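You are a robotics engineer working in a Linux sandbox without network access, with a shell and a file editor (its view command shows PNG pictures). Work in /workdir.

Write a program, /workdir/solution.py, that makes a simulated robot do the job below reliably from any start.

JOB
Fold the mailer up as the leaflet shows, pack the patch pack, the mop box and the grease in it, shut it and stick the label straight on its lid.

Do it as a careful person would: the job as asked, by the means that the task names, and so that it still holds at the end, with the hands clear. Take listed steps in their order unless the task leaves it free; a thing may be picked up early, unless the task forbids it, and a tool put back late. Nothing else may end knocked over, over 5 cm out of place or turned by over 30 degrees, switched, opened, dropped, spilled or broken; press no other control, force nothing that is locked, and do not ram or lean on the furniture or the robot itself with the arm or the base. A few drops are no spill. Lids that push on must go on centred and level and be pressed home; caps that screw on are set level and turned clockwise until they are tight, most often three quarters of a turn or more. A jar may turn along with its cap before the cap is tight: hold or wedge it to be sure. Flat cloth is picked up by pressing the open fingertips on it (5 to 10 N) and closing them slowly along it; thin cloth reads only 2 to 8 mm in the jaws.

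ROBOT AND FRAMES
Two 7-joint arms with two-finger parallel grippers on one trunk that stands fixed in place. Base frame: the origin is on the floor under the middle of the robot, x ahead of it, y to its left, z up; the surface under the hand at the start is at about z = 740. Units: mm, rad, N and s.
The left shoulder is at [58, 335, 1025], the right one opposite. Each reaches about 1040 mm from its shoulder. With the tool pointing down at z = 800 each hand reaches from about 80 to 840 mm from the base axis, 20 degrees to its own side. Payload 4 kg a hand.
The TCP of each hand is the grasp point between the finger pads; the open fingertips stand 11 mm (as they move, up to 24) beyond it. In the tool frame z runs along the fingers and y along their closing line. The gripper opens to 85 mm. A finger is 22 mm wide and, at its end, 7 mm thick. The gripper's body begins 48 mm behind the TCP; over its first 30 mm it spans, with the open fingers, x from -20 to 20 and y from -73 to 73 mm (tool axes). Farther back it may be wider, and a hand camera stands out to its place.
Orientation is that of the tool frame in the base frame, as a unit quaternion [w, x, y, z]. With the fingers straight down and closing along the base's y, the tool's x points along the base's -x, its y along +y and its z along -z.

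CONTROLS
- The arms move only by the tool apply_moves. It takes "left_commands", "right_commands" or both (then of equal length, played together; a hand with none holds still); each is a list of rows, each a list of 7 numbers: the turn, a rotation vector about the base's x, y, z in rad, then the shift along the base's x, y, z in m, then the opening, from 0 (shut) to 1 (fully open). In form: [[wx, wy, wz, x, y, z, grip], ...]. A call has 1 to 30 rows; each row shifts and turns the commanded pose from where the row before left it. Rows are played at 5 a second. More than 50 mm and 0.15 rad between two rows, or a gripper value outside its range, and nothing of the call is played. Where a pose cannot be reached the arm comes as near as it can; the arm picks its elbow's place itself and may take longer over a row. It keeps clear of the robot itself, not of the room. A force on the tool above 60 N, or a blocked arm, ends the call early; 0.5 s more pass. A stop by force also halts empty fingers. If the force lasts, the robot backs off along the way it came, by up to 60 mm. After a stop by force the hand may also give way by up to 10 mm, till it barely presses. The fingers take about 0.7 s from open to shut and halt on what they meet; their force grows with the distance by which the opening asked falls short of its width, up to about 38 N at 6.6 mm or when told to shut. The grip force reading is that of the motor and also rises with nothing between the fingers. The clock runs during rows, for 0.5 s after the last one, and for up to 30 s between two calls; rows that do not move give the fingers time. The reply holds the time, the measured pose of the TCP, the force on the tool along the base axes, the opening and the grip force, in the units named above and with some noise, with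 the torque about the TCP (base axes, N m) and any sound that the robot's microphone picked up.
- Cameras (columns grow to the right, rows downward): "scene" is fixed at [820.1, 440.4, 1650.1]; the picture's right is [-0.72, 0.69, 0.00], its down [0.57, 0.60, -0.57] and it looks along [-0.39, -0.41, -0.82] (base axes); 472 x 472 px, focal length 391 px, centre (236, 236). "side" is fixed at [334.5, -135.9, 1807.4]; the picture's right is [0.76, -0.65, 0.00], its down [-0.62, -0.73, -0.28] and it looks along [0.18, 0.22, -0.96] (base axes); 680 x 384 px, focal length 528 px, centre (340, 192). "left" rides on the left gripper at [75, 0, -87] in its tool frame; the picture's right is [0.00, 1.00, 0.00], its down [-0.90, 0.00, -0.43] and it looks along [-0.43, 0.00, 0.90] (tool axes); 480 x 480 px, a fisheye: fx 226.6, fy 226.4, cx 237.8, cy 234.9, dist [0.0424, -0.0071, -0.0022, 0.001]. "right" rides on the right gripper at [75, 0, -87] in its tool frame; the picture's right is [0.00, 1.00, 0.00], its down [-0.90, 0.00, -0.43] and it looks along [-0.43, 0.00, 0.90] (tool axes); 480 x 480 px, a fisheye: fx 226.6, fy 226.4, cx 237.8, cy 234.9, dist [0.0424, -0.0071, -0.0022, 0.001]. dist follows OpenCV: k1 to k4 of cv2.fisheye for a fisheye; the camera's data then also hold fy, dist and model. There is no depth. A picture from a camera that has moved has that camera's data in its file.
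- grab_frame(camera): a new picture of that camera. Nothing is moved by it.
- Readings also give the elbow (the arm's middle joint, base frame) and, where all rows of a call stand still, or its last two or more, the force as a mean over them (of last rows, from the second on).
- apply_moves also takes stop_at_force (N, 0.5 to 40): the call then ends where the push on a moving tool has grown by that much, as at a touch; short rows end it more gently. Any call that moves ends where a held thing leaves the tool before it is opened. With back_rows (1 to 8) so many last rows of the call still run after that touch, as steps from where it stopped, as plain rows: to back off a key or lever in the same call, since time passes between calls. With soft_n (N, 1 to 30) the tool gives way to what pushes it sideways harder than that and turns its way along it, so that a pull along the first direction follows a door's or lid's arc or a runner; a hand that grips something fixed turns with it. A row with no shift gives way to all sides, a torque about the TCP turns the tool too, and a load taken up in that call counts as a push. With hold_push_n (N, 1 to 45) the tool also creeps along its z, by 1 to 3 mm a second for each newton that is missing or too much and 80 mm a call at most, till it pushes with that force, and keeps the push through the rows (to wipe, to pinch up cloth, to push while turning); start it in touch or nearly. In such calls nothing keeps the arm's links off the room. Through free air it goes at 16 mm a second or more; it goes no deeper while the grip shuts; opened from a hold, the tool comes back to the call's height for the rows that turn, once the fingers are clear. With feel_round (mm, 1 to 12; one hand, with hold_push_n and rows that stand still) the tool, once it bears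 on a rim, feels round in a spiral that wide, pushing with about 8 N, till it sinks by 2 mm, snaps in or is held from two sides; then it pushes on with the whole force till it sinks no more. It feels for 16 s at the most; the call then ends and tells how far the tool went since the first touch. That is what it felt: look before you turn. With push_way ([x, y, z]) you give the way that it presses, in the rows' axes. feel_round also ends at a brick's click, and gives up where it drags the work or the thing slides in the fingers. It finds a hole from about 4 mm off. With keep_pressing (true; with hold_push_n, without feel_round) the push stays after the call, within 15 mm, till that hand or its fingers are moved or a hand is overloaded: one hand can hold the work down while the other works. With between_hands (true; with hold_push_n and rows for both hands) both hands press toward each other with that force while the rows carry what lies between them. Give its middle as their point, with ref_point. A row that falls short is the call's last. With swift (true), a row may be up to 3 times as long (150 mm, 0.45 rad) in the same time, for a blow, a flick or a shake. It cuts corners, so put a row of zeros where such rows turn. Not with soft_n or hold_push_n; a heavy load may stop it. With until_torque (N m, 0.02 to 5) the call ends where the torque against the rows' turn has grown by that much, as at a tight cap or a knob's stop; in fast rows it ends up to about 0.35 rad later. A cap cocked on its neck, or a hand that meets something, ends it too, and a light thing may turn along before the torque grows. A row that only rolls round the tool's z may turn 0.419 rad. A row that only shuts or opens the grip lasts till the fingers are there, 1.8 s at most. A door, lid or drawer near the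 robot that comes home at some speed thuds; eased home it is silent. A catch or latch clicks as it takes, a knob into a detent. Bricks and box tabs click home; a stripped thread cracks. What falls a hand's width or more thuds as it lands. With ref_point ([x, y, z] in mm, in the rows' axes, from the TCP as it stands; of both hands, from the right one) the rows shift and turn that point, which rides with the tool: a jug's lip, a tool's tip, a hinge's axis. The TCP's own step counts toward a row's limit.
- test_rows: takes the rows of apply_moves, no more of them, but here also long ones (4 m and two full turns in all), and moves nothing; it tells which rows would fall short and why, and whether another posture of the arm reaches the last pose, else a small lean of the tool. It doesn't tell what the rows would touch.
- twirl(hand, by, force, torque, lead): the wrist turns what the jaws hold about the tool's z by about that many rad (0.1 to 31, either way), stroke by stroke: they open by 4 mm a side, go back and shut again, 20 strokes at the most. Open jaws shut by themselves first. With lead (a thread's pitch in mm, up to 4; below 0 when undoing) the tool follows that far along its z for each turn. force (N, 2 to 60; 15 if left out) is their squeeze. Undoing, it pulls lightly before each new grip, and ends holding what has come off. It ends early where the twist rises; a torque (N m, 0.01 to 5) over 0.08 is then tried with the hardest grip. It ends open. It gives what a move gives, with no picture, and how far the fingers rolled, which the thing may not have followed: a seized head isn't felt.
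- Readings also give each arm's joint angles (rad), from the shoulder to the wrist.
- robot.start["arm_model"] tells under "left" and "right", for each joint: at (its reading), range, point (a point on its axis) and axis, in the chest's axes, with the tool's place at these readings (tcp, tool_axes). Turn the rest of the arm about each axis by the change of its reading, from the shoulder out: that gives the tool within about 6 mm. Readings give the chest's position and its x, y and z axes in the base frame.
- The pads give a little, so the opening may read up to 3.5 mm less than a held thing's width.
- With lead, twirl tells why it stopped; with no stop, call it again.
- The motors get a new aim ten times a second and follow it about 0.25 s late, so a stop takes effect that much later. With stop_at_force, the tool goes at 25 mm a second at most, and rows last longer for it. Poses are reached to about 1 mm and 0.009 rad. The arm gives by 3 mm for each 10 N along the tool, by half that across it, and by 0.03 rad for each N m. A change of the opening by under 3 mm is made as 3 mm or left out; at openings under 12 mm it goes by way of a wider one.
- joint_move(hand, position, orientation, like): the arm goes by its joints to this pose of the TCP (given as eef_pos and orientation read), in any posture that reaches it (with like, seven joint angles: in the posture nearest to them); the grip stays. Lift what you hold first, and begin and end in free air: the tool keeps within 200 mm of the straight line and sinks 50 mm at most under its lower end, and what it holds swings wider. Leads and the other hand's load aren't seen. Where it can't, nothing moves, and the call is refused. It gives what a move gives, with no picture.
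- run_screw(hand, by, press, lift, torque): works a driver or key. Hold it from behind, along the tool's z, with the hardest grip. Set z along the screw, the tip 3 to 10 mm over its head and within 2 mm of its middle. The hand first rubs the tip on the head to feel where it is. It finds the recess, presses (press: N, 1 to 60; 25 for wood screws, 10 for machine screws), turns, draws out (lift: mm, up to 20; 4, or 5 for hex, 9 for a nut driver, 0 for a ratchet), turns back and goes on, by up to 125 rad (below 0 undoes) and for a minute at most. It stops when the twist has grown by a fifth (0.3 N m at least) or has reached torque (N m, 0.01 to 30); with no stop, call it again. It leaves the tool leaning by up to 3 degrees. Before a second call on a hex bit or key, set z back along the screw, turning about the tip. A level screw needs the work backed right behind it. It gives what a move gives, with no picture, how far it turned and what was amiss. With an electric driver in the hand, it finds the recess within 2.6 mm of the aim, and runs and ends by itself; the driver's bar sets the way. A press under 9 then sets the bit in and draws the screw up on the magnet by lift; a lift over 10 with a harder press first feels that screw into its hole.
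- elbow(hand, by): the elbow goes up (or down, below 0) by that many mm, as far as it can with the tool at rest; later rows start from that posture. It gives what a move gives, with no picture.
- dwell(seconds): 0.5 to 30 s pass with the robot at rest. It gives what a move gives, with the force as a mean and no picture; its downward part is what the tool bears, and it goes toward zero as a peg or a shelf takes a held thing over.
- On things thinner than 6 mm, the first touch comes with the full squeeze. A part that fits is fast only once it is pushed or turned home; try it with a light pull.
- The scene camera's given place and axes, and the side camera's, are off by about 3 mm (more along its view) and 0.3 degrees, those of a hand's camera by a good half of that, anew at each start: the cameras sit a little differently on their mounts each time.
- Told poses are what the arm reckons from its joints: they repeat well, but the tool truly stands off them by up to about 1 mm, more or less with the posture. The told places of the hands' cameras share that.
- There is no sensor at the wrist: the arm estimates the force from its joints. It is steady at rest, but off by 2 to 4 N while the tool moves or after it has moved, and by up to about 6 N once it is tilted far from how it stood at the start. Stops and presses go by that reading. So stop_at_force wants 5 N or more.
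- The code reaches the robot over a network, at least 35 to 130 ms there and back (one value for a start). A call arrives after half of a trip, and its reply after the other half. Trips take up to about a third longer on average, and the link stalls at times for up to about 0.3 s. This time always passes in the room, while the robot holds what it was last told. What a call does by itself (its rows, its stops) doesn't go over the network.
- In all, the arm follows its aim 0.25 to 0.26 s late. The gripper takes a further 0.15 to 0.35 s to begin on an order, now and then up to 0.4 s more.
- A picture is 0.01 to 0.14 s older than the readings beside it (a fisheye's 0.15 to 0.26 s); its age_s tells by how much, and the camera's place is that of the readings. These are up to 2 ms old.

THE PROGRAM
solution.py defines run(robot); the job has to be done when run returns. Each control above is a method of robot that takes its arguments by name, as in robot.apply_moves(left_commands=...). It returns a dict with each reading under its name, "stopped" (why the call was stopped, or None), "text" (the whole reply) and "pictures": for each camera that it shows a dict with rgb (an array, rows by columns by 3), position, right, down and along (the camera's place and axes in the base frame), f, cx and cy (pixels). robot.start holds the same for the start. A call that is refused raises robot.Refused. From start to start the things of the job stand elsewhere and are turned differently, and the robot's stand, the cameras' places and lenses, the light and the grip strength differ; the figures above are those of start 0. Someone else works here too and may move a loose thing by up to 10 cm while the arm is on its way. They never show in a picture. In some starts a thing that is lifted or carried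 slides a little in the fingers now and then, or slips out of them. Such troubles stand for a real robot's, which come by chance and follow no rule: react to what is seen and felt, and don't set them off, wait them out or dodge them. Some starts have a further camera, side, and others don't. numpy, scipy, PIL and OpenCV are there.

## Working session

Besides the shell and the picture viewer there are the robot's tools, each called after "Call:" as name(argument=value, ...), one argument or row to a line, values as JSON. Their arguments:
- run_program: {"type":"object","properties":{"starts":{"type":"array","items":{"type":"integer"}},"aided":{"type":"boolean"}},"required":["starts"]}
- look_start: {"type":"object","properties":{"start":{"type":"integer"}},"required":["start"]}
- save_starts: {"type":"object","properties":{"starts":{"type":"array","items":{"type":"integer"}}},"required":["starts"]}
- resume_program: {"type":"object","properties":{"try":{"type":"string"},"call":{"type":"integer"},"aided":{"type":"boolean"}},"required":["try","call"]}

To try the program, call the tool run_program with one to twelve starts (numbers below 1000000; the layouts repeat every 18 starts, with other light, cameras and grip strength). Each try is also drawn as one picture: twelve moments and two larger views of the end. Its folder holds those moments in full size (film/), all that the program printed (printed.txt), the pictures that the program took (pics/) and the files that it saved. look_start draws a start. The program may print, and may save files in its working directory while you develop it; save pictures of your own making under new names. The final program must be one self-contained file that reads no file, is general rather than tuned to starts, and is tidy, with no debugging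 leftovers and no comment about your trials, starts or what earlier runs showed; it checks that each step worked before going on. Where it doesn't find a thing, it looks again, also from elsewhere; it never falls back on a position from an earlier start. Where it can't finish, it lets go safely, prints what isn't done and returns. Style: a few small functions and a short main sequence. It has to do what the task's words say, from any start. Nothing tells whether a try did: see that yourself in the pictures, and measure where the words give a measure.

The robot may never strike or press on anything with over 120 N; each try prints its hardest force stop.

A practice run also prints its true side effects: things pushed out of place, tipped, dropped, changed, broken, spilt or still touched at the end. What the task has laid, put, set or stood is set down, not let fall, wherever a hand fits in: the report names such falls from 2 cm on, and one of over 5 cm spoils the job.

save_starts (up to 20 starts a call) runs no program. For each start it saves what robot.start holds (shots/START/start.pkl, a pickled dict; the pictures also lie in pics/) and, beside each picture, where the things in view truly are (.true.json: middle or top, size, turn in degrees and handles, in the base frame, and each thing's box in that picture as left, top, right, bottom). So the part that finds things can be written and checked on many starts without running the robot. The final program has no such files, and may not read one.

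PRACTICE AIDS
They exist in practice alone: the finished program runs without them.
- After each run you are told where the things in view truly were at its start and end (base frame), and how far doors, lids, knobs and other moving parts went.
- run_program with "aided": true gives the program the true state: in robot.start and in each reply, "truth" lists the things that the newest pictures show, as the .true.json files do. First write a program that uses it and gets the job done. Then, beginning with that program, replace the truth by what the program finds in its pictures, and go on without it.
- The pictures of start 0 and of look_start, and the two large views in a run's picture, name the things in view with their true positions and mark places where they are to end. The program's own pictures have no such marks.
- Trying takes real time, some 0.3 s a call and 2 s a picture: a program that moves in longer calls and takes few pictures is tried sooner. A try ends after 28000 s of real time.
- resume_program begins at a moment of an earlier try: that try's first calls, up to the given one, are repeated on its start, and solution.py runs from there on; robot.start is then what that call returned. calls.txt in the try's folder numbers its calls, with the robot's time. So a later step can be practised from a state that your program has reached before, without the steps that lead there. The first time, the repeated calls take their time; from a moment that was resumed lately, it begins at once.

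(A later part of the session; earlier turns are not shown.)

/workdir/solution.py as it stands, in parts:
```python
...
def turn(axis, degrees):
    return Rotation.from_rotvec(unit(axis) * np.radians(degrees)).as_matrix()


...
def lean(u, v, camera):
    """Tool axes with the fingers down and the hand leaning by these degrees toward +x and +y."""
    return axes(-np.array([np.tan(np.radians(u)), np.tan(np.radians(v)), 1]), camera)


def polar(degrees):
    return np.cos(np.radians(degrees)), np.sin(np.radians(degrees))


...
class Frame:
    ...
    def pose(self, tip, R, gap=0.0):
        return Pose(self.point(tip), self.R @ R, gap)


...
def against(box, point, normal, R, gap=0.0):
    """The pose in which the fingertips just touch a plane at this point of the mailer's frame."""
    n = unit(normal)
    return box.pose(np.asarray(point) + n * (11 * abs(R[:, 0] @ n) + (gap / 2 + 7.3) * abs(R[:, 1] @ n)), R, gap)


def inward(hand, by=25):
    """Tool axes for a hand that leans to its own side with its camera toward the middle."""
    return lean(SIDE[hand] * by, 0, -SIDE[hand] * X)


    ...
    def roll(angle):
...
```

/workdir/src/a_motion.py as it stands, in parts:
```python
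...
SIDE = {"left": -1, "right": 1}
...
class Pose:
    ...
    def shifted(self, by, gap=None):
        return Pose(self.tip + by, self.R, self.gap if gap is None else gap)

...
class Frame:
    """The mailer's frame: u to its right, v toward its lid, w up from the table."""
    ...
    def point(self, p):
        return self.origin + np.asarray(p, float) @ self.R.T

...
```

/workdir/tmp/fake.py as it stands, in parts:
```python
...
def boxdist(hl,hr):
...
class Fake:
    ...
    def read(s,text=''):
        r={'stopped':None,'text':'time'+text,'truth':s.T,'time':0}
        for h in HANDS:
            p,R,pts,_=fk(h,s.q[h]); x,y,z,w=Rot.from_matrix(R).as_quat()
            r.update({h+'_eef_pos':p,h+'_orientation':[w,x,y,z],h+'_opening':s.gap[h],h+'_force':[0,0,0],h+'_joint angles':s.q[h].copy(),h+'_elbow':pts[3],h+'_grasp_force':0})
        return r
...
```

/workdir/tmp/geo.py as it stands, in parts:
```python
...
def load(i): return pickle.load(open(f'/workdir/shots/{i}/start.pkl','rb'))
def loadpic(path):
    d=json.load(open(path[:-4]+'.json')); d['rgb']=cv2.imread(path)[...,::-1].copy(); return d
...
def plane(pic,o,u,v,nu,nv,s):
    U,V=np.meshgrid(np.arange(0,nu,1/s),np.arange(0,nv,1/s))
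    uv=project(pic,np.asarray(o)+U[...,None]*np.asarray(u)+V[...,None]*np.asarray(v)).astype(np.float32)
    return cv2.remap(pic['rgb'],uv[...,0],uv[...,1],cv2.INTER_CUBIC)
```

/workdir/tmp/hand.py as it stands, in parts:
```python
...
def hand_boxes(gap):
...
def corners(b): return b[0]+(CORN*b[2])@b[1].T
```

Call:
resume_program(
  try="023_start7",
  call=27,
  aided=true,
)

```text
start 7: the program ran to its end; ended at 254 s after 110 calls; force stops 0; side effects: none; picture: runs/024_start7/film.png
truly, at the start (base frame, mm): mailer middle [494.0, 89.0, 741.0], turned -95.0 degrees; patch pack middle [748.0, 287.0, 749.0], turned -80.0 degrees; mailer inside top [498.0, 88.0, 743.0], turned -95.0 degrees; mop box middle [573.0, 363.0, 748.0], turned -7.0 degrees; grease middle [495.0, -216.0, 750.0], turned -25.0 degrees; label middle [557.0, -344.0, 816.0], turned -99.0 degrees; mailer left inner wall middle [509.0, 280.0, 741.0], turned to 0.0 degrees (shut 90.0, open 0.0); mailer left wall top middle [507.0, 248.0, 741.0], turned to 0.0 degrees (shut 90.0, open 0.0); mailer left outer wall middle [504.0, 216.0, 741.0], turned to -0.0 degrees (shut 90.0, open 0.0); mailer left front ear middle [420.0, 215.0, 741.0], turned to -0.0 degrees (shut 90.0, open 0.0); mailer right inner wall middle [478.0, -102.0, 741.0], turned to 0.0 degrees (shut 90.0, open 0.0); label feeder middle [610.0, -353.0, 777.0], turned -99.0 degrees; mailer right wall top middle [481.0, -71.0, 741.0], turned to 0.0 degrees (shut 90.0, open 0.0); mailer left back ear middle [587.0, 201.0, 741.0], turned to 0.0 degrees (shut 90.0, open 0.0); mailer right outer wall middle [484.0, -38.0, 741.0], turned to -0.0 degrees (shut 90.0, open 0.0); mailer right back ear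 middle [568.0, -37.0, 741.0], turned to 0.0 degrees (shut 90.0, open 0.0)
truly, at the end (base frame, mm): mailer middle [580.0, 49.0, 741.0], turned -90.0 degrees; patch pack middle [748.0, 287.0, 749.0], turned -80.0 degrees; mailer inside top [584.0, 49.0, 743.0], turned -90.0 degrees; mop box middle [573.0, 363.0, 748.0], turned -7.0 degrees; grease middle [495.0, -216.0, 750.0], turned -25.0 degrees; label middle [557.0, -344.0, 816.0], turned -99.0 degrees; mailer left inner wall middle [581.0, 233.0, 769.0], turned to -0.5 degrees (shut 90.0, open 0.0); mailer left front ear middle [544.0, 146.0, 773.0], turned to 86.0 degrees (shut 90.0, open 0.0); mailer left lid wing middle [682.0, 157.0, 846.0], turned to 11.9 degrees (shut 90.0, open 0.0); mailer left wall top middle [581.0, 208.0, 750.0], turned to 32.3 degrees (shut 90.0, open 0.0); mailer left back ear middle [624.0, 148.0, 776.0], turned to 80.1 degrees (shut 90.0, open 0.0); label feeder middle [610.0, -353.0, 777.0], turned -99.0 degrees; mailer left outer wall middle [580.0, 177.0, 744.0], turned to 5.8 degrees (shut 90.0, open 0.0); mailer right inner wall middle [579.0, -142.0, 743.0], turned to 0.4 degrees (shut 90.0, open 0.0); mailer right front ear middle [541.0, -54.0, 773.0], turned to 68.7 degrees (shut 90.0, open 0.0); mailer front wall middle [519.0, 50.0, 770.0], turned to 80.9 degrees (shut 90.0, open 0.0)
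truly, parts that move: mailer left inner wall turns from 90 (shut) to 0 (open) degrees: 0 at the start, -0.5 to 13 on the way, -0.5 at the end; mailer left wall top turns from 90 (shut) to 0 (open) degrees: 0 at the start, 0 to 39 on the way, 32.3 at the end; mailer left outer wall turns from 90 (shut) to 0 (open) degrees: -0 at the start, -0 to 23.5 on the way, 5.8 at the end; mailer left front ear turns from 90 (shut) to 0 (open) degrees: -0 at the start, -3.7 to 149.1 on the way, 86 at the end; mailer right inner wall turns from 90 (shut) to 0 (open) degrees: 0 at the start, 0 to 0.5 on the way, 0.4 at the end; mailer right wall top turns from 90 (shut) to 0 (open) degrees: 0 at the start, -0.5 to 0 on the way, -0.3 at the end; mailer left back ear turns from 90 (shut) to 0 (open) degrees: 0 at the start, -1.7 to 140.6 on the way, 80.1 at the end; mailer right outer wall turns from 90 (shut) to 0 (open) degrees: -0 at the start, -0 to 8.3 on the way, 0.8 at the end
,-0,0) f(3,-2,-3)
[74] flap right 1 rest: M(-1,2,1) 0 t0 | F=87 lFE=-1 rFE=69 rBE=79 |l (-44,-57,25) d(1,1,4) f(-0,-2,7) |r (176,27,46) d(0,-0,0) f(2,-0,-3)
=== stage 3 from call 80
[89] flap left -1 over: M(0,1,1) 0 t0 | F=87 lFE=149 lBE=-1 rFE=69 rBE=79 |l (-68,-29,26) d(-0,-0,-0) f(0,0,-2) |r (44,-57,25) d(-1,1,4) f(2,-2,5)
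[91] flap left -1 rest: M(0,1,1) 0 t0 | F=87 lFE=86 lBE=-1 rFE=69 rBE=79 |l (-175,-24,46) d(0,0,-0) f(-0,-1,-0) |r (44,-57,25) d(-1,1,4) f(1,-2,5)
[95] flap left 1 over: M(0,1,1) 0 t0 | F=87 B=71 lFE=86 lBE=140 lW=12 rFE=69 rBE=79 |l (-67,32,26) d(0,0,0) f(-0,-2,-1) |r (44,-57,24) d(-1,1,3) f(2,-1,3)
[97] flap left 1 rest: M(0,1,1) 0 t0 | F=87 lFE=69 lBE=80 lW=12 rFE=69 rBE=79 |l (-176,27,46) d(0,0,0) f(1,-0,-1) |r (44,-57,24) d(-1,1,3) f(2,-1,4)
=== stage 4 from call 103
[110] tipped: M(2,-0,16) 0 t8 | F=87 B=69 lFE=69 rFE=69 rBE=79 rO=8 |l (-201,-90,11) d(0,0,0) f(-0,-4,-3) |r (49,-58,32) d(0,-0,1) f(1,0,1)
[113] level: M(1,2,2) -1 t0 | F=87 B=69 lFE=69 lO=11 lT=5 lI=4 rFE=69 rBE=79 rO=1 |l (-202,-49,11) d(-1,-1,-1) f(0,-4,-2) |r (45,-57,24) d(-0,1,4) f(1,-0,5)
[115] raised 55: M(2,4,2) -1 t0 | F=85 B=69 lFE=71 lO=24 lT=39 lI=13 rFE=69 rBE=79 rO=1 |l (-168,-49,61) d(-1,-1,-1) f(-2,-4,-4) |r (45,-56,24) d(-0,2,4) f(3,-0,5)
[117] raised 90: M(1,3,1) 0 t0 | F=86 lFE=72 lBE=80 lO=6 lT=32 rFE=69 rBE=79 rO=1 |l (-112,-48,87) d(-1,0,-1) f(-0,-2,-2) |r (45,-55,24) d(0,2,4) f(3,2,7)
[119] rolled 45: M(1,3,1) 0 t0 | F=86 lFE=72 lBE=80 lO=6 lT=32 rFE=69 rBE=79 rO=1 |l (-89,-38,81) d(-1,-0,-0) f(-2,-3,-0) |r (45,-55,24) d(0,2,4) f(3,2,6)
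[121] rolled 90: M(1,2,1) 0 t0 | F=86 lFE=74 lBE=80 lO=6 lT=32 rFE=69 rBE=79 rO=1 |l (-78,-38,48) d(-0,-0,0) f(-2,-2,-2) |r (45,-56,24) d(0,2,4) f(3,2,6)
[123] rolled 135: M(1,2,2) 0 t0 | F=86 lFE=79 lBE=80 lO=6 lT=32 rFE=69 rBE=79 rO=1 |l (-81,-39,24) d(0,-1,0) f(-0,-0,-2) |r (45,-56,24) d(0,2,4) f(2,2,7)
[125] rolled 165: M(1,2,1) 0 t0 | F=86 lFE=85 lBE=80 lO=6 lT=32 rFE=69 rBE=79 rO=1 |l (-90,-38,21) d(-0,0,1) f(-1,-1,-1) |r (45,-56,24) d(0,2,4) f(2,2,6)
[127] rolled 180: M(1,2,1) 0 t0 | F=86 lFE=86 lBE=80 lO=6 lT=32 rFE=69 rBE=79 rO=1 |l (-96,-39,20) d(-0,-1,0) f(1,-1,-1) |r (45,-56,24) d(0,2,4) f(3,2,6)
[130] squeezed: M(1,2,1) 0 t0 | F=87 lFE=89 lBE=80 lO=6 lT=32 rFE=69 rBE=79 rO=1 |l (-95,-39,19) d(0,-1,-1) f(3,-2,-1) |r (45,-56,24) d(-0,2,4) f(2,2,6)
[132] side done: M(0,2,1) 0 t0 | F=87 lFE=86 lBE=80 lO=6 lT=32 rFE=69 rBE=79 rO=1 |l (-96,-39,90) d(-0,-1,0) f(1,-1,-1) |r (45,-56,24) d(-0,1,4) f(2,1,6)
```

```bash
cd /workdir; head -c 3300 runs/024_start7/printed.txt | cut -c1-200; ls runs/024_start7/pics | grep png | tr '\n' ' '; head -3 runs/024_start7/calls.txt; tail -1 runs/024_start7/calls.txt
```

```text
=== stage 1 from call 27
[36] back at 90: M(-2,-2,1) 0 t0 | F=80 B=78 lid=20 lW=27 rFE=-1 |l (-69,69,122) d(-4,3,0) f(-5,6,-1) |r (-4,-6,9) d(-4,-1,-4) f(11,-10,28)
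[38] back let go: M(-2,-2,1) 0 t0 | F=80 B=38 lid=6 lFE=-1 lW=13 rFE=-1 |l (-221,152,74) d(1,-2,1) f(2,-0,-2) |r (-4,-4,9) d(-4,1,-4) f(6,-4,28)
   [39] stopped in row 3 (right hand): the held thing left the tool; the commanded pose is now the measured one
[48] back at 140: M(2,-5,2) 2 t0 | lid=1 lFE=-1 lBE=-2 lW=12 rFE=-1 rBE=-2 |l (-65,-28,88) d(0,-0,0) f(-2,1,-1) |r (195,2,6) d(-0,2,-4) f(4,-5,30)
[50] back let go: M(2,-5,2) 2 t0 | lBE=-1 lW=12 rFE=-1 rBE=-1 |l (-186,102,112) d(-0,-1,-1) f(-1,-1,-2) |r (195,2,6) d(-0,2,-4) f(4,-5,30)
   [51] stopped in row 2 (right hand): the held thing left the tool; the commanded pose is now the measured one
[57] walls: M(2,-5,2) 2 t0 | lid=-8 lFE=-1 lBE=-1 lW=12 |l (-141,-22,239) d(0,0,-1) f(-1,-0,-2) |r (319,1,240) d(0,-0,-0) f(-0,0,-2)
=== stage 2 from call 57
[66] flap right -1 over: M(-1,2,1) 0 t0 | F=87 B=72 lFE=-1 rFE=150 rBE=-1 |l (-44,-57,25) d(1,1,4) f(-0,-2,7) |r (68,-29,26) d(0,-0,-0) f(3,1,-3)
[68] flap right -1 rest: M(-1,2,1) 0 t0 | F=87 B=72 lFE=-1 rFE=86 rBE=-1 |l (-44,-57,25) d(1,1,4) f(-1,-2,7) |r (176,-24,46) d(0,-0,-0) f(2,0,-4)
[72] flap right 1 over: M(-1,2,1) 0 t0 | F=87 B=72 lFE=-1 rFE=86 rBE=139 |l (-44,-57,25) d(1,1,4) f(-0,-2,7) |r (68,31,26) d(0,-0,0) f(3,-2,-3)
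[74] flap right 1 rest: M(-1,2,1) 0 t0 | F=87 lFE=-1 rFE=69 rBE=79 |l (-44,-57,25) d(1,1,4) f(-0,-2,7) |r (176,27,46) d(0,-0,0) f(2,-0,-3)
=== stage 3 from call 80
[89] flap left -1 over: M(0,1,1) 0 t0 | F=87 lFE=149 lBE=-1 rFE=69 rBE=79 |l (-68,-29,26) d(-0,-0,-0) f(0,0,-2) |r (44,-57,25) d(-1,1,4) f(2,-2,5)
[91] flap left -1 rest: M(0,1,1) 0 t0 | F=87 lFE=86 lBE=-1 rFE=69 rBE=79 |l (-175,-24,46) d(0,0,-0) f(-0,-1,-0) |r (44,-57,25) d(-1,1,4) f(1,-2,5)
[95] flap left 1 over: M(0,1,1) 0 t0 | F=87 B=71 lFE=86 lBE=140 lW=12 rFE=69 rBE=79 |l (-67,32,26) d(0,0,0) f(-0,-2,-1) |r (44,-57,24) d(-1,1,3) f(2,-1,3)
[97] flap left 1 rest: M(0,1,1) 0 t0 | F=87 lFE=69 lBE=80 lW=12 rFE=69 rBE=79 |l (-176,27,46) d(0,0,0) f(1,-0,-1) |r (44,-57,24) d(-1,1,3) f(2,-1,4)
=== stage 4 from call 103
[110] tipped: M(2,-0,16) 0 t8 | F=87 B=69 lFE=69 rFE=69 rBE=79 rO=8 |l (-201,-90,11) d(0,0,0) f(-0,-4,-3) |r (49,-58,32) d(0,-0,1) f(1,0,1)
[113] level: M(1,2,2) -1 t0 | F=87 B=69 lFE=69 lO=11 lT=5 lI=4 rFE=69 rBE=79 rO=1 |l (-202,-49,11) d(-1,-1,-1) f(0,-4,-2) |r (45,-57,24) d(-0,1,4) f(1,-0,5)
[115] raised 55: M(2,4,2) -1 t0 | F=85 B=69 lFE=71 lO=24 lT=39 lI=13 rFE=69 rBE=79 rO=1 |l (-168,-49,61) d(-1,-1,-1) f(-2,-4,-4) |r (45,-56,24) d(-0,2,4) f(3,-0,5)
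[117] raised 90: M(1,3,1) 0 t0 | F=86 lFE=72 lBE=80 lO=6 lT=32 rFE=69 rBE=79 rO=1 |l (-112,-48,87) d(-1,0,-1) f(-0,-2,-2) |r (45,-55,24) d(0,2,4) f(3,2,7)
[119] rolled 45: M(1,3,1) 0 t0 | F=86 lFE=72 lBE=80 lO=6 lT=32 rFE=69 rBE=79 rO=1 |l (-89,-38,81) d(-1,-0,-0) f(-2,-3,-0) |r (45,-55,24) d(0,2,4) f(3,2,6)
[121] rolled 90: M(1,2,1) 0 t0 | F=86 lFE=74 lBE=80 lO=6 lT=32 rFE=69 rBE=79 rO=1 |l (-78,-38,48) d(-0,-0,0) f(-2,-2,-2) |r (45,-56,24) d(0,2,4) f(3,2,6)
[123] rolled 135: M(1,2,2) 0 t0 | F=86 lFE=79 lBE=80 lO=6 lT=32 rFE=69 rBE=79 rO=1 |l (-81,-39,24) d(0,-1,0) f(-0,-0,-2) |r (45,-56,24) d(0,2,4) f(2,2,7)
[125] rolled 165: M
037_left.png 038_left.png 049_right.png 051_right.png 054_left.png 065_right.png 067_right.png 074_left.png 075_right.png 076_left.png 086_right.png 088_right.png 094_right.png 096_right.png 104_left.png 114_left.png 116_left.png 121_left.png 123_left.png 131_left.png 138_left.png 141_left.png 143_left.png 145_left.png 147_left.png 150_left.png 152_left.png 154_left.png 156_left.png 159_left.png 161_left.png 1 5.3 s joint_move
2 14.4 s joint_move
3 14.5 s grab_frame
137 253.5 s joint_move
```

```bash
cd /workdir; cat > tmp/mm.py <<'E'
import sys,cv2,numpy as np,glob
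run=sys.argv[1]; ims=[]
for n in sys.argv[2:]:
    for f in sorted(glob.glob(f'/workdir/runs/{run}*/pics/{n}*.png')) or sorted(glob.glob(f'/workdir/runs/{run}*/{n}*.png')):
        im=cv2.imread(f); im=cv2.resize(im,(480*im.shape[1]//im.shape[0],480))[:,:480] if im.shape[:2]!=(480,480) else im
        im=np.ascontiguousarray(im); cv2.putText(im,f.split('/')[-1][:-4],(5,15),0,.5,(0,255,255),1); ims.append(im)
c=min(3,len(ims)) if len(ims)!=4 else 2
while len(ims)%c: ims.append(ims[0]*0)
cv2.imwrite('/workdir/tmp/a.png',np.vstack([np.hstack(ims[i:i+c]) for i in range(0,len(ims),c)]))
E
python3 tmp/mm.py 024 037 049 051 054 065 076; python3 - <<'E'
import pickle
L=pickle.load(open('/workdir/runs/024_start7/log.pkl','rb'))
for n,name,r in L:
    if 33<=n<=62:
        T={t['name']:t for t in r.get('truth',[])}
        print(n,name,{k[7:]:T[k]['now'] for k in T if k in('mailer back wall','mailer lid','mailer tuck flap','mailer right lid wing','mailer left lid wing')})
E
grep -i "parts that move" -r runs/024_start7/*.txt | head -2
```

```text
33 apply_moves {'left lid wing': 0.9, 'back wall': 19.3, 'lid': -0.3}
34 apply_moves {'left lid wing': 29.0, 'back wall': 79.5, 'lid': 17.0, 'tuck flap': 0.1}
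35 dwell {'left lid wing': 27.3, 'back wall': 78.5, 'lid': 19.7, 'tuck flap': 0.1}
37 apply_moves {'back wall': 37.7, 'left lid wing': 12.6, 'lid': 6.3}
39 apply_moves {'back wall': 37.7, 'left lid wing': 12.6, 'lid': 6.3}
40 apply_moves {'left lid wing': 12.6, 'back wall': 37.7, 'lid': 6.3, 'right lid wing': 0.2}
42 apply_moves {'left lid wing': 12.6, 'right lid wing': 0.2}
43 apply_moves {'left lid wing': 12.6, 'right lid wing': 0.2}
44 apply_moves {'left lid wing': 12.6, 'right lid wing': 0.2}
45 apply_moves {'left lid wing': 12.7, 'lid': 6.3, 'tuck flap': 0.1, 'back wall': 37.6}
46 apply_moves {'left lid wing': 11.9, 'lid': 1.3, 'tuck flap': -0.0}
47 dwell {'left lid wing': 11.9, 'lid': 1.3, 'tuck flap': -0.0}
49 apply_moves {'left lid wing': 12.0, 'right lid wing': 0.2}
51 apply_moves {'left lid wing': 12.0, 'right lid wing': 0.2}
52 apply_moves {'left lid wing': 12.0, 'right lid wing': 0.2}
53 apply_moves {'right lid wing': 0.2, 'left lid wing': 12.0}
54 joint_move {'right lid wing': 0.2, 'left lid wing': 12.0, 'tuck flap': -0.0, 'lid': -7.5}
55 joint_move {'left lid wing': 12.0, 'tuck flap': -0.0, 'lid': -7.5, 'right lid wing': 0.2}
59 apply_moves {'back wall': 75.8, 'left lid wing': 12.0, 'lid': -7.5}
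60 apply_moves {'back wall': 74.1, 'left lid wing': 12.0, 'lid': -8.1}
61 dwell {'back wall': 73.5, 'left lid wing': 12.0, 'lid': -8.1}
62 apply_moves {'back wall': 72.4, 'left lid wing': 12.0, 'lid': -8.4}
```

View /workdir/tmp/a.png

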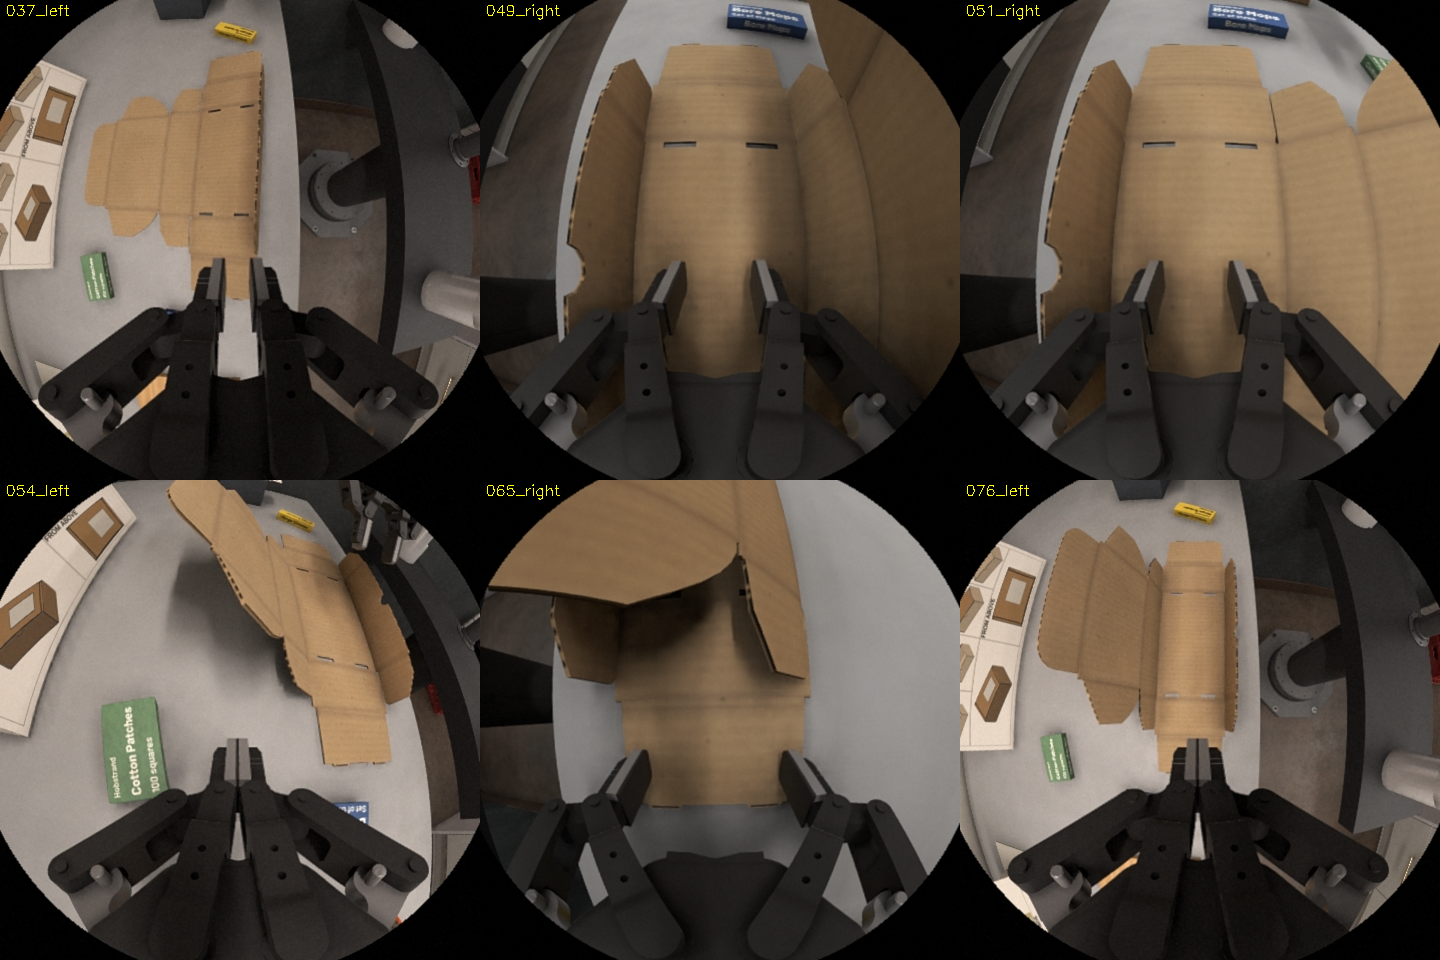

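```bash
cd /workdir; python3 - <<'E'
import sys; sys.path.insert(0,'tmp'); sys.path.insert(0,'src')
from geo import *; from a_motion import *
import glob
f=sorted(glob.glob('runs/023_start7/pics/*left.png')); print(f[:6])
M=Frame(494,89,742.8,-95)
out=[]
for p in f[1:3]:
    pic=loadpic(p)
    im=plane(pic,M.point([-240,290,0]),M.R[:,0],-M.R[:,1],480,420,2.0)[...,::-1].copy()
    for u in range(-200,201,50): cv2.line(im,(int((u+240)*2),0),(int((u+240)*2),12),(0,0,255)); cv2.putText(im,str(u),(int((u+240)*2),24),0,.4,(0,0,255))
    for v in range(-100,281,50): cv2.line(im,(0,int((290-v)*2)),(12,int((290-v)*2)),(0,0,255)); cv2.putText(im,str(v),(14,int((290-v)*2)),0,.4,(0,0,255))
    out.append(im)
cv2.imwrite('tmp/a.png',out[-1]); cv2.imwrite('tmp/b.png',out[0])
E
```

```text
['runs/023_start7/pics/000_left.png', 'runs/023_start7/pics/005_left.png', 'runs/023_start7/pics/024_left.png', 'runs/023_start7/pics/028_left.png', 'runs/023_start7/pics/032_left.png', 'runs/023_start7/pics/036_left.png']
```

View /workdir/tmp/b.png

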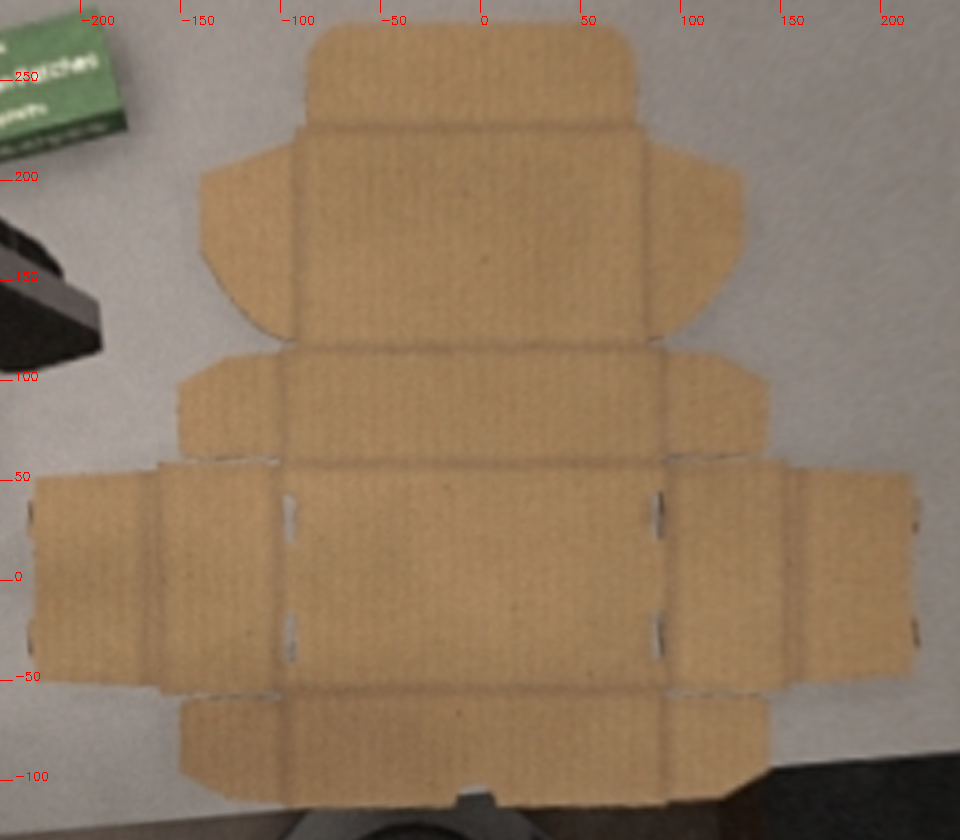

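```bash
cd /workdir; cat > tmp/chk.py <<'E'
import sys; sys.path.insert(0,'/workdir/tmp'); sys.path.insert(0,'/workdir/src')
import numpy as np, cv2
from hand import *
G={}; exec(open('/workdir/solution.py').read(),G); globals().update({k:v for k,v in G.items() if not k.startswith('__')})
def both(h): return h+[(-u,v) for u,v in h[::-1]]
P={'base':(None,None,None,both([(98.3,-56.5),(98.3,56.5)])),
 'F':('base',(0,-56.5),-X,both([(95,-56.5),(95,-114)])),'B':('base',(0,56.5),X,both([(95,56.5),(95,114.6)])),
 'lid':('B',(0,114.6),X,both([(87,114.6),(87,224.3)])),'tuck':('lid',(0,224.3),X,both([(82,224.3),(81,262),(77,271),(67,276.5)]))}
for c,s in (('l',-1),('r',1)):
    m=lambda pts:[(s*u,v) for u,v in pts]
    P[c+'FE']=('F',(s*95,0),-s*Y,m([(95,-59),(147.5,-59),(147.5,-97),(124,-110),(95,-112.5)]))
    P[c+'BE']=('B',(s*95,0),-s*Y,m([(95,59),(147.5,59),(147.5,97),(124,110),(95,112.5)]))
    P[c+'O']=('base',(s*98.3,0),-s*Y,m([(98.3,-58.5),(156.4,-58.5),(156.4,58.5),(98.3,58.5)]))
    P[c+'T']=(c+'O',(s*156.4,0),-s*Y,m([(156.4,-55),(163.1,-55),(163.1,55),(156.4,55)]))
    P[c+'I']=(c+'T',(s*163.1,0),-s*Y,m([(163.1,-54),(220.3,-51),(220.3,51),(163.1,54)]))
    P[c+'W']=('lid',(s*87,0),-s*Y,m([(87,118),(100,122),(115,134),(128,150),(136,167),(136,201),(87,217)]))
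def samples(poly):
    p=np.array(poly,np.float32); e=[a+(b-a)*t for a,b in zip(p,np.roll(p,-1,0)) for t in np.linspace(0,1,int(np.linalg.norm(b-a)/2)+2)]
    g=[(u,v) for u in np.arange(p[:,0].min(),p[:,0].max(),3) for v in np.arange(p[:,1].min(),p[:,1].max(),3) if cv2.pointPolygonTest(p,(float(u),float(v)),False)>0]
    q=np.array(e+g); return np.c_[q,np.full(len(q),1.4)]
PTS={n:samples(p[3]) for n,p in P.items()}
def placed(ang):
    T={'base':(np.eye(3),np.zeros(3))}
    for n,(par,pt,ax,_) in P.items():
        if par: R,t=T[par]; r=turn(ax,ang.get(n,0)); c=np.array([*pt,1.4]); T[n]=(R@r,t+R@(c-r@c))
    return T
def clear(pose,ang,frame=None,limit=6,extra={}):
    out={}; T=placed(ang); pts={n:PTS[n]@T[n][0].T+T[n][1] for n in P}
    if frame is not None: pts={n:frame.point(p) for n,p in pts.items()}
    pts.update(extra)
    for n,p in pts.items():
        q=(p-pose.tcp)@pose.R
        for b,(c,r,h) in hand_boxes(pose.gap).items():
            d=np.abs((q-c)@r)-h; d=np.linalg.norm(np.maximum(d,0),axis=1)+np.minimum(d.max(1),0); d=d.min()-1.4
            k=(n,b.rstrip('+-'))
            if d<limit and d<out.get(k,99): out[k]=d
    low=min((pose.tcp+corners(b)@pose.R.T)[:,2].min() for b in hand_boxes(pose.gap).values())
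    return ' '.join(f'{a}:{b}={d:.0f}' for (a,b),d in sorted(out.items(),key=lambda x:x[1])[:6])+(f' LOW{low:.0f}' if low<4 else '')
O=Frame(0,0,0,0)
def handdist(a,b):
    from fake import boxdist
    return boxdist((a.tcp,a.R,a.gap),(b.tcp,b.R,b.gap))
E
cat > tmp/c1.py <<'E'
from chk import *
def behind(angle,out=0):
    cos, sin = polar(angle)
    n = np.array([0, sin, -cos])
    u = np.interp(angle, [100, 125], [-116, -50]) - out
    R = lean(np.interp(angle,[70,105],[-45,-35]), np.interp(angle, [30, 90, 115, 140], [0, 30, 30, 10]), X)
    return against(O, np.array([u, 56.5 + 120 * cos, 1.4 + 120 * sin]) + 1.4 * n, n, R)
H1=against(O,[0,-5,2.8],Z,inward('right',35),40); H2=against(O,[195,0,2.8],Z,inward('right',25),75)
for a in (4,12,20,30,45,60,75,90,100,105,110,120,130,140):
    # where does the wall really stand (rigid lid, wing at 0 / 20)?
    res=[]
    for w in (0,20):
        for b in np.arange(a-12,a+30,1.):
            s=clear(behind(a),dict(F=80,B=b,lW=w),limit=0)
            if b>a-12 and not any(k in s for k in('lW','lid','tuck','B:')) and hit: break
            hit=any(k in s for k in('lW','lid','tuck','B:'))
        res.append((b,clear(behind(a),dict(F=80,B=b,lW=w),limit=5)))
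    print(a,*res[0],'||',*res[1],'|| H1',clear(H1,dict(F=80,B=a),limit=12).replace('base:','').split(' pad')[0] if a<101 else '', '| H2',' '.join(x for x in clear(H2,dict(F=80,B=a),limit=15).split() if x[:2] not in('rI','rT')))
E
cd tmp; time python3 c1.py
```

```text
4 25.0 lW:spring=1 lW:follower=5 lW:coupler=5 LOW-8 || 15.0 lW:spring=1 LOW-8 || H1 pad=0 F:coupler=2 F:follower=5 heel=7 LOW3 | H2 LOW3
12 32.0 lW:spring=1 lW:coupler=2 lW:follower=2 || 23.0 lW:spring=1 lW:follower=4 lW:coupler=4 || H1 pad=0 F:coupler=2 F:follower=5 heel=7 LOW3 | H2 LOW3
20 38.0 lW:spring=0 lW:follower=0 lW:coupler=0 || 30.0 lW:spring=1 lW:coupler=3 lW:follower=3 || H1 pad=0 F:coupler=2 F:follower=5 heel=7 LOW3 | H2 LOW3
30 47.0 lW:follower=0 lW:coupler=1 lW:spring=2 || 38.0 lW:spring=0 lW:follower=2 lW:coupler=4 || H1 pad=0 F:coupler=2 F:follower=5 heel=7 LOW3 | H2 LOW3
45 59.0 lW:coupler=0 lW:follower=0 || 49.0 lW:spring=1 lW:follower=1 || H1 pad=0 F:coupler=2 F:follower=5 heel=7 LOW3 | H2 LOW3
60 65.0 lW:heel=2 lW:spring=4 lW:follower=4 || 59.0 lW:heel=2 || H1 pad=0 F:coupler=2 F:follower=5 heel=7 LOW3 | H2 LOW3
75 78.0 lW:heel=2 || 72.0 lW:heel=0 lW:pad=3 || H1 pad=0 F:coupler=2 F:follower=5 heel=7 LOW3 | H2 LOW3
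90 91.0 lW:heel=1 lW:pad=2 || 85.0 lW:heel=2 lW:pad=2 || H1 lid:driver=-7 lid:coupler=-6 | H2 LOW3
100 100.0 lW:pad=1 lW:heel=1 || 94.0 lW:pad=1 lW:heel=1 || H1 tuck:vision=-15 tuck:wrist=-10 lid:wrist=-8 lid:driver=-8 lid:coupler=-7 lid:body=-6 LOW3 | H2 LOW3
105 106.0 lW:pad=2 lW:heel=4 || 101.0 lW:pad=0 lW:heel=2 lid:pad=5 || H1  | H2 rW:camera=7 LOW3
110 110.0 lW:pad=0 lW:heel=2 lid:pad=5 || 108.0 lW:pad=0 lid:pad=1 lW:heel=2 lid:heel=3 || H1  | H2 rW:camera=6 LOW3
120 120.0 lid:pad=1 lid:heel=3 || 120.0 lid:pad=1 lid:heel=3 || H1  | H2 rW:camera=12 LOW3
130 130.0 lid:pad=1 lid:heel=3 || 130.0 lid:pad=1 lid:heel=3 || H1  | H2 LOW3
140 140.0 lid:pad=1 lid:heel=3 || 140.0 lid:pad=1 lid:heel=3 || H1  | H2 LOW3
real	0m15.461s
user	0m15.493s
sys	0m0.071s
```

```bash
cd /workdir/tmp; cat > c2.py <<'E'
from chk import *
print('H1',clear(against(O,[-30,-4,2.8],Z,lean(30,0,X),30),dict(F=80,B=80),limit=12))
print('H2',[clear(against(O,[195,0,2.8],Z,lean(8,0,X),75),dict(F=80,B=b),limit=20) for b in (105,130)])
def push(hand,hinge,end,radius,angle,off=0.):
    s=SIDE[hand]; cos, sin = polar(angle)
    swing = turn(Z, -s * end * np.interp(angle, [30, 150], [0, 35]) * (end > 0))
    n = np.array([s * sin, end * cos, 0])
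    return against(O, hinge + radius * np.array([s * cos, -end * sin, 0]) + (1.4 + off) * n, n, swing @ inward(hand, 45))
grip=lambda u,by: O.pose([0, -56.5, 0] + turn(X,3) @ [-u, 0, 25], turn(X,3) @ inward('left',by), 2.8)
Hd=grip(15,45)
print('grip',clear(Hd,dict(F=87,B=80,lFE=86,lBE=86),limit=8), '|open', clear(Hd.shifted(0,44),dict(F=80,B=80,lFE=86,lBE=86),limit=8),'|done',clear(Hd.shifted(0,44),dict(F=90,B=90,lFE=90,lBE=90,lO=90,lT=90,lI=90),limit=8))
for a in (0,30,60,90,120,150):
    p=push('right',np.array([95,60.5,26]),1,38,a); print('back',a,clear(p,dict(F=87,B=80,rBE=a,rW=10),limit=8),f'hands {handdist(p,Hd):.0f} {handdist(p,grip(45,25)):.0f}')
for a in (0,30,60,90,120,150):
    p=push('right',np.array([95,-57.8,26]),-1,38,a); print('front',a,clear(p,dict(F=87,B=80,rFE=a,rBE=86,rW=10),limit=8),f'hands {handdist(p,Hd):.0f} {handdist(p,grip(45,25)):.0f}')
def lift(angle, v=-48,s=1):
    cos, sin = polar(angle)
    tip = [s * (98.3 + 70 * cos + np.interp(angle, [32, 90], [12, 10])), v, 1.4 + 70 * sin - np.interp(angle, [32, 60,90], [27, 19, 5])]
    return O.pose(tip, lean(s * 30, -35, Y))
for a in (32,40,50,60,70,80,90):
    p=lift(a); print('lift',a,np.round(p.tip),clear(p,dict(F=87,B=80,rFE=86,rBE=86,rO=a),limit=8),f'hands {handdist(p,Hd):.0f}')
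def roll(angle,s=1):
    cos, sin = polar(angle)
    out = np.interp(angle, [0, 45, 120, 172], [30, 35, 35, 0])
    R = lean(s * out, np.interp(angle, [0, 60, 150], [-35, -15, -6]), Y)
    u = np.interp(angle, [60, 120], [98.3, 91.5]) - 40 * sin + np.interp(angle, [0, 90, 180], [12, 6, 1.4]) * cos
    w = 59.5 + 40 * cos + np.interp(angle, [0, 90, 180], [0, 4, 0])
    gap = max(0.0, (101 - u) / polar(out)[0])
    return O.pose([s * (u + gap / 2 * polar(out)[0]), np.interp(angle, [0, 45], [-48, -38]), w - gap / 2 * polar(out)[1]], R, gap)
for a in (0,22,45,68,90,110,135,150,165,180):
    p=roll(a); print('roll',a,np.round(p.tip),round(p.gap),clear(p,dict(F=87,B=85 if a<60 else 90,rFE=90,rBE=90,rO=90,rT=a/2,rI=a/2),limit=6),f'hands {handdist(p,Hd):.0f}')
E
python3 c2.py
```

```text
H1 base:pad=-0 lid:driver=7 base:heel=7 F:coupler=7 lid:coupler=7 F:follower=11 LOW3
H2 ['rI:pad=-0 rI:heel=7 LOW3', 'rI:pad=-0 rI:heel=7 LOW3']
grip F:pad=-0 F:heel=-0 F:follower=1 F:spring=2 |open  |done 
back 0 rBE:heel=-8 rBE:pad=-4 hands 173 168
back 30 rBE:heel=-2 rBE:pad=-1 hands 163 159
back 60 rBE:pad=-0 rBE:heel=1 hands 145 139
back 90 rBE:pad=1 rBE:heel=4 hands 123 116
back 120 rBE:pad=1 rBE:heel=7 hands 105 96
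back 150 rBE:pad=1 rBE:heel=5 hands 93 88
front 0 rFE:heel=-6 rFE:pad=-1 hands 132 134
front 30 rFE:heel=-1 rFE:pad=-0 hands 133 134
front 60 rFE:pad=1 rFE:heel=3 hands 124 125
front 90 rFE:pad=0 rFE:heel=6 hands 106 106
front 120 rFE:pad=1 rFE:heel=3 hands 88 88
front 150 rFE:heel=-1 rFE:pad=1 F:follower=2 F:coupler=2 rFE:coupler=3 rFE:follower=3 hands 68 69
lift 32 [170. -48.  11.] rI:spring=-2 rI:follower=3 rI:heel=4 rI:pad=6 LOW3 hands 167
lift 40 [164. -48.  22.] rI:spring=-2 rI:follower=3 rI:heel=4 rI:pad=7 hands 161
lift 50 [155. -48.  33.] rI:spring=1 rI:follower=4 rI:heel=4 rT:heel=8 hands 152
lift 60 [144. -48.  43.] rI:follower=5 rI:spring=5 rT:heel=5 rI:heel=5 rO:heel=6 hands 142
lift 70 [133. -48.  53.] rT:heel=2 rI:heel=2 rO:heel=5 rO:pad=5 rI:follower=6 rT:pad=6 hands 132
lift 80 [121. -48.  61.] rI:heel=0 rO:pad=2 rT:pad=2 rT:heel=3 rI:pad=3 rI:coupler=7 hands 122
lift 90 [108. -48.  66.] rT:pad=-0 rI:heel=0 rI:pad=0 rO:pad=4 rT:heel=6 F:pad=6 hands 109
roll 0 [110. -48. 100.] 0 rI:heel=2 rI:pad=3 hands 112
roll 22 [ 97. -43.  95.] 9 rI:pad=-1 rI:heel=2 hands 104
roll 45 [ 89. -38.  81.] 30 rI:pad=-2 rI:heel=4 rT:pad=4 hands 95
roll 68 [ 82. -38.  64.] 46 rI:pad=-3 rO:pad=0 rI:heel=3 rFE:pad=3 rO:heel=4 rT:pad=6 hands 78
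roll 90 [ 78. -38.  47.] 56 rI:pad=-2 rO:pad=1 rI:heel=2 rFE:pad=4 rO:heel=4 hands 64
roll 110 [ 77. -38.  32.] 58 rI:pad=-1 rO:pad=1 rI:heel=2 rFE:pad=4 rO:heel=5 hands 57
roll 135 [ 81. -38.  24.] 45 rI:pad=0 rO:pad=1 rI:heel=3 rO:heel=4 rFE:pad=4 rW:camera=4 hands 60
roll 150 [ 85. -38.  22.] 33 rI:pad=1 rO:pad=1 rW:camera=2 rI:heel=2 F:spring=2 rO:heel=3 hands 66
roll 165 [ 90. -38.  21.] 22 F:spring=-1 rI:pad=0 rO:pad=1 rO:heel=2 rI:heel=2 F:follower=3 hands 68
roll 180 [ 96. -38.  20.] 11 F:spring=-3 rT:heel=0 rI:pad=0 rI:heel=0 rT:pad=1 rO:pad=1 hands 72
```

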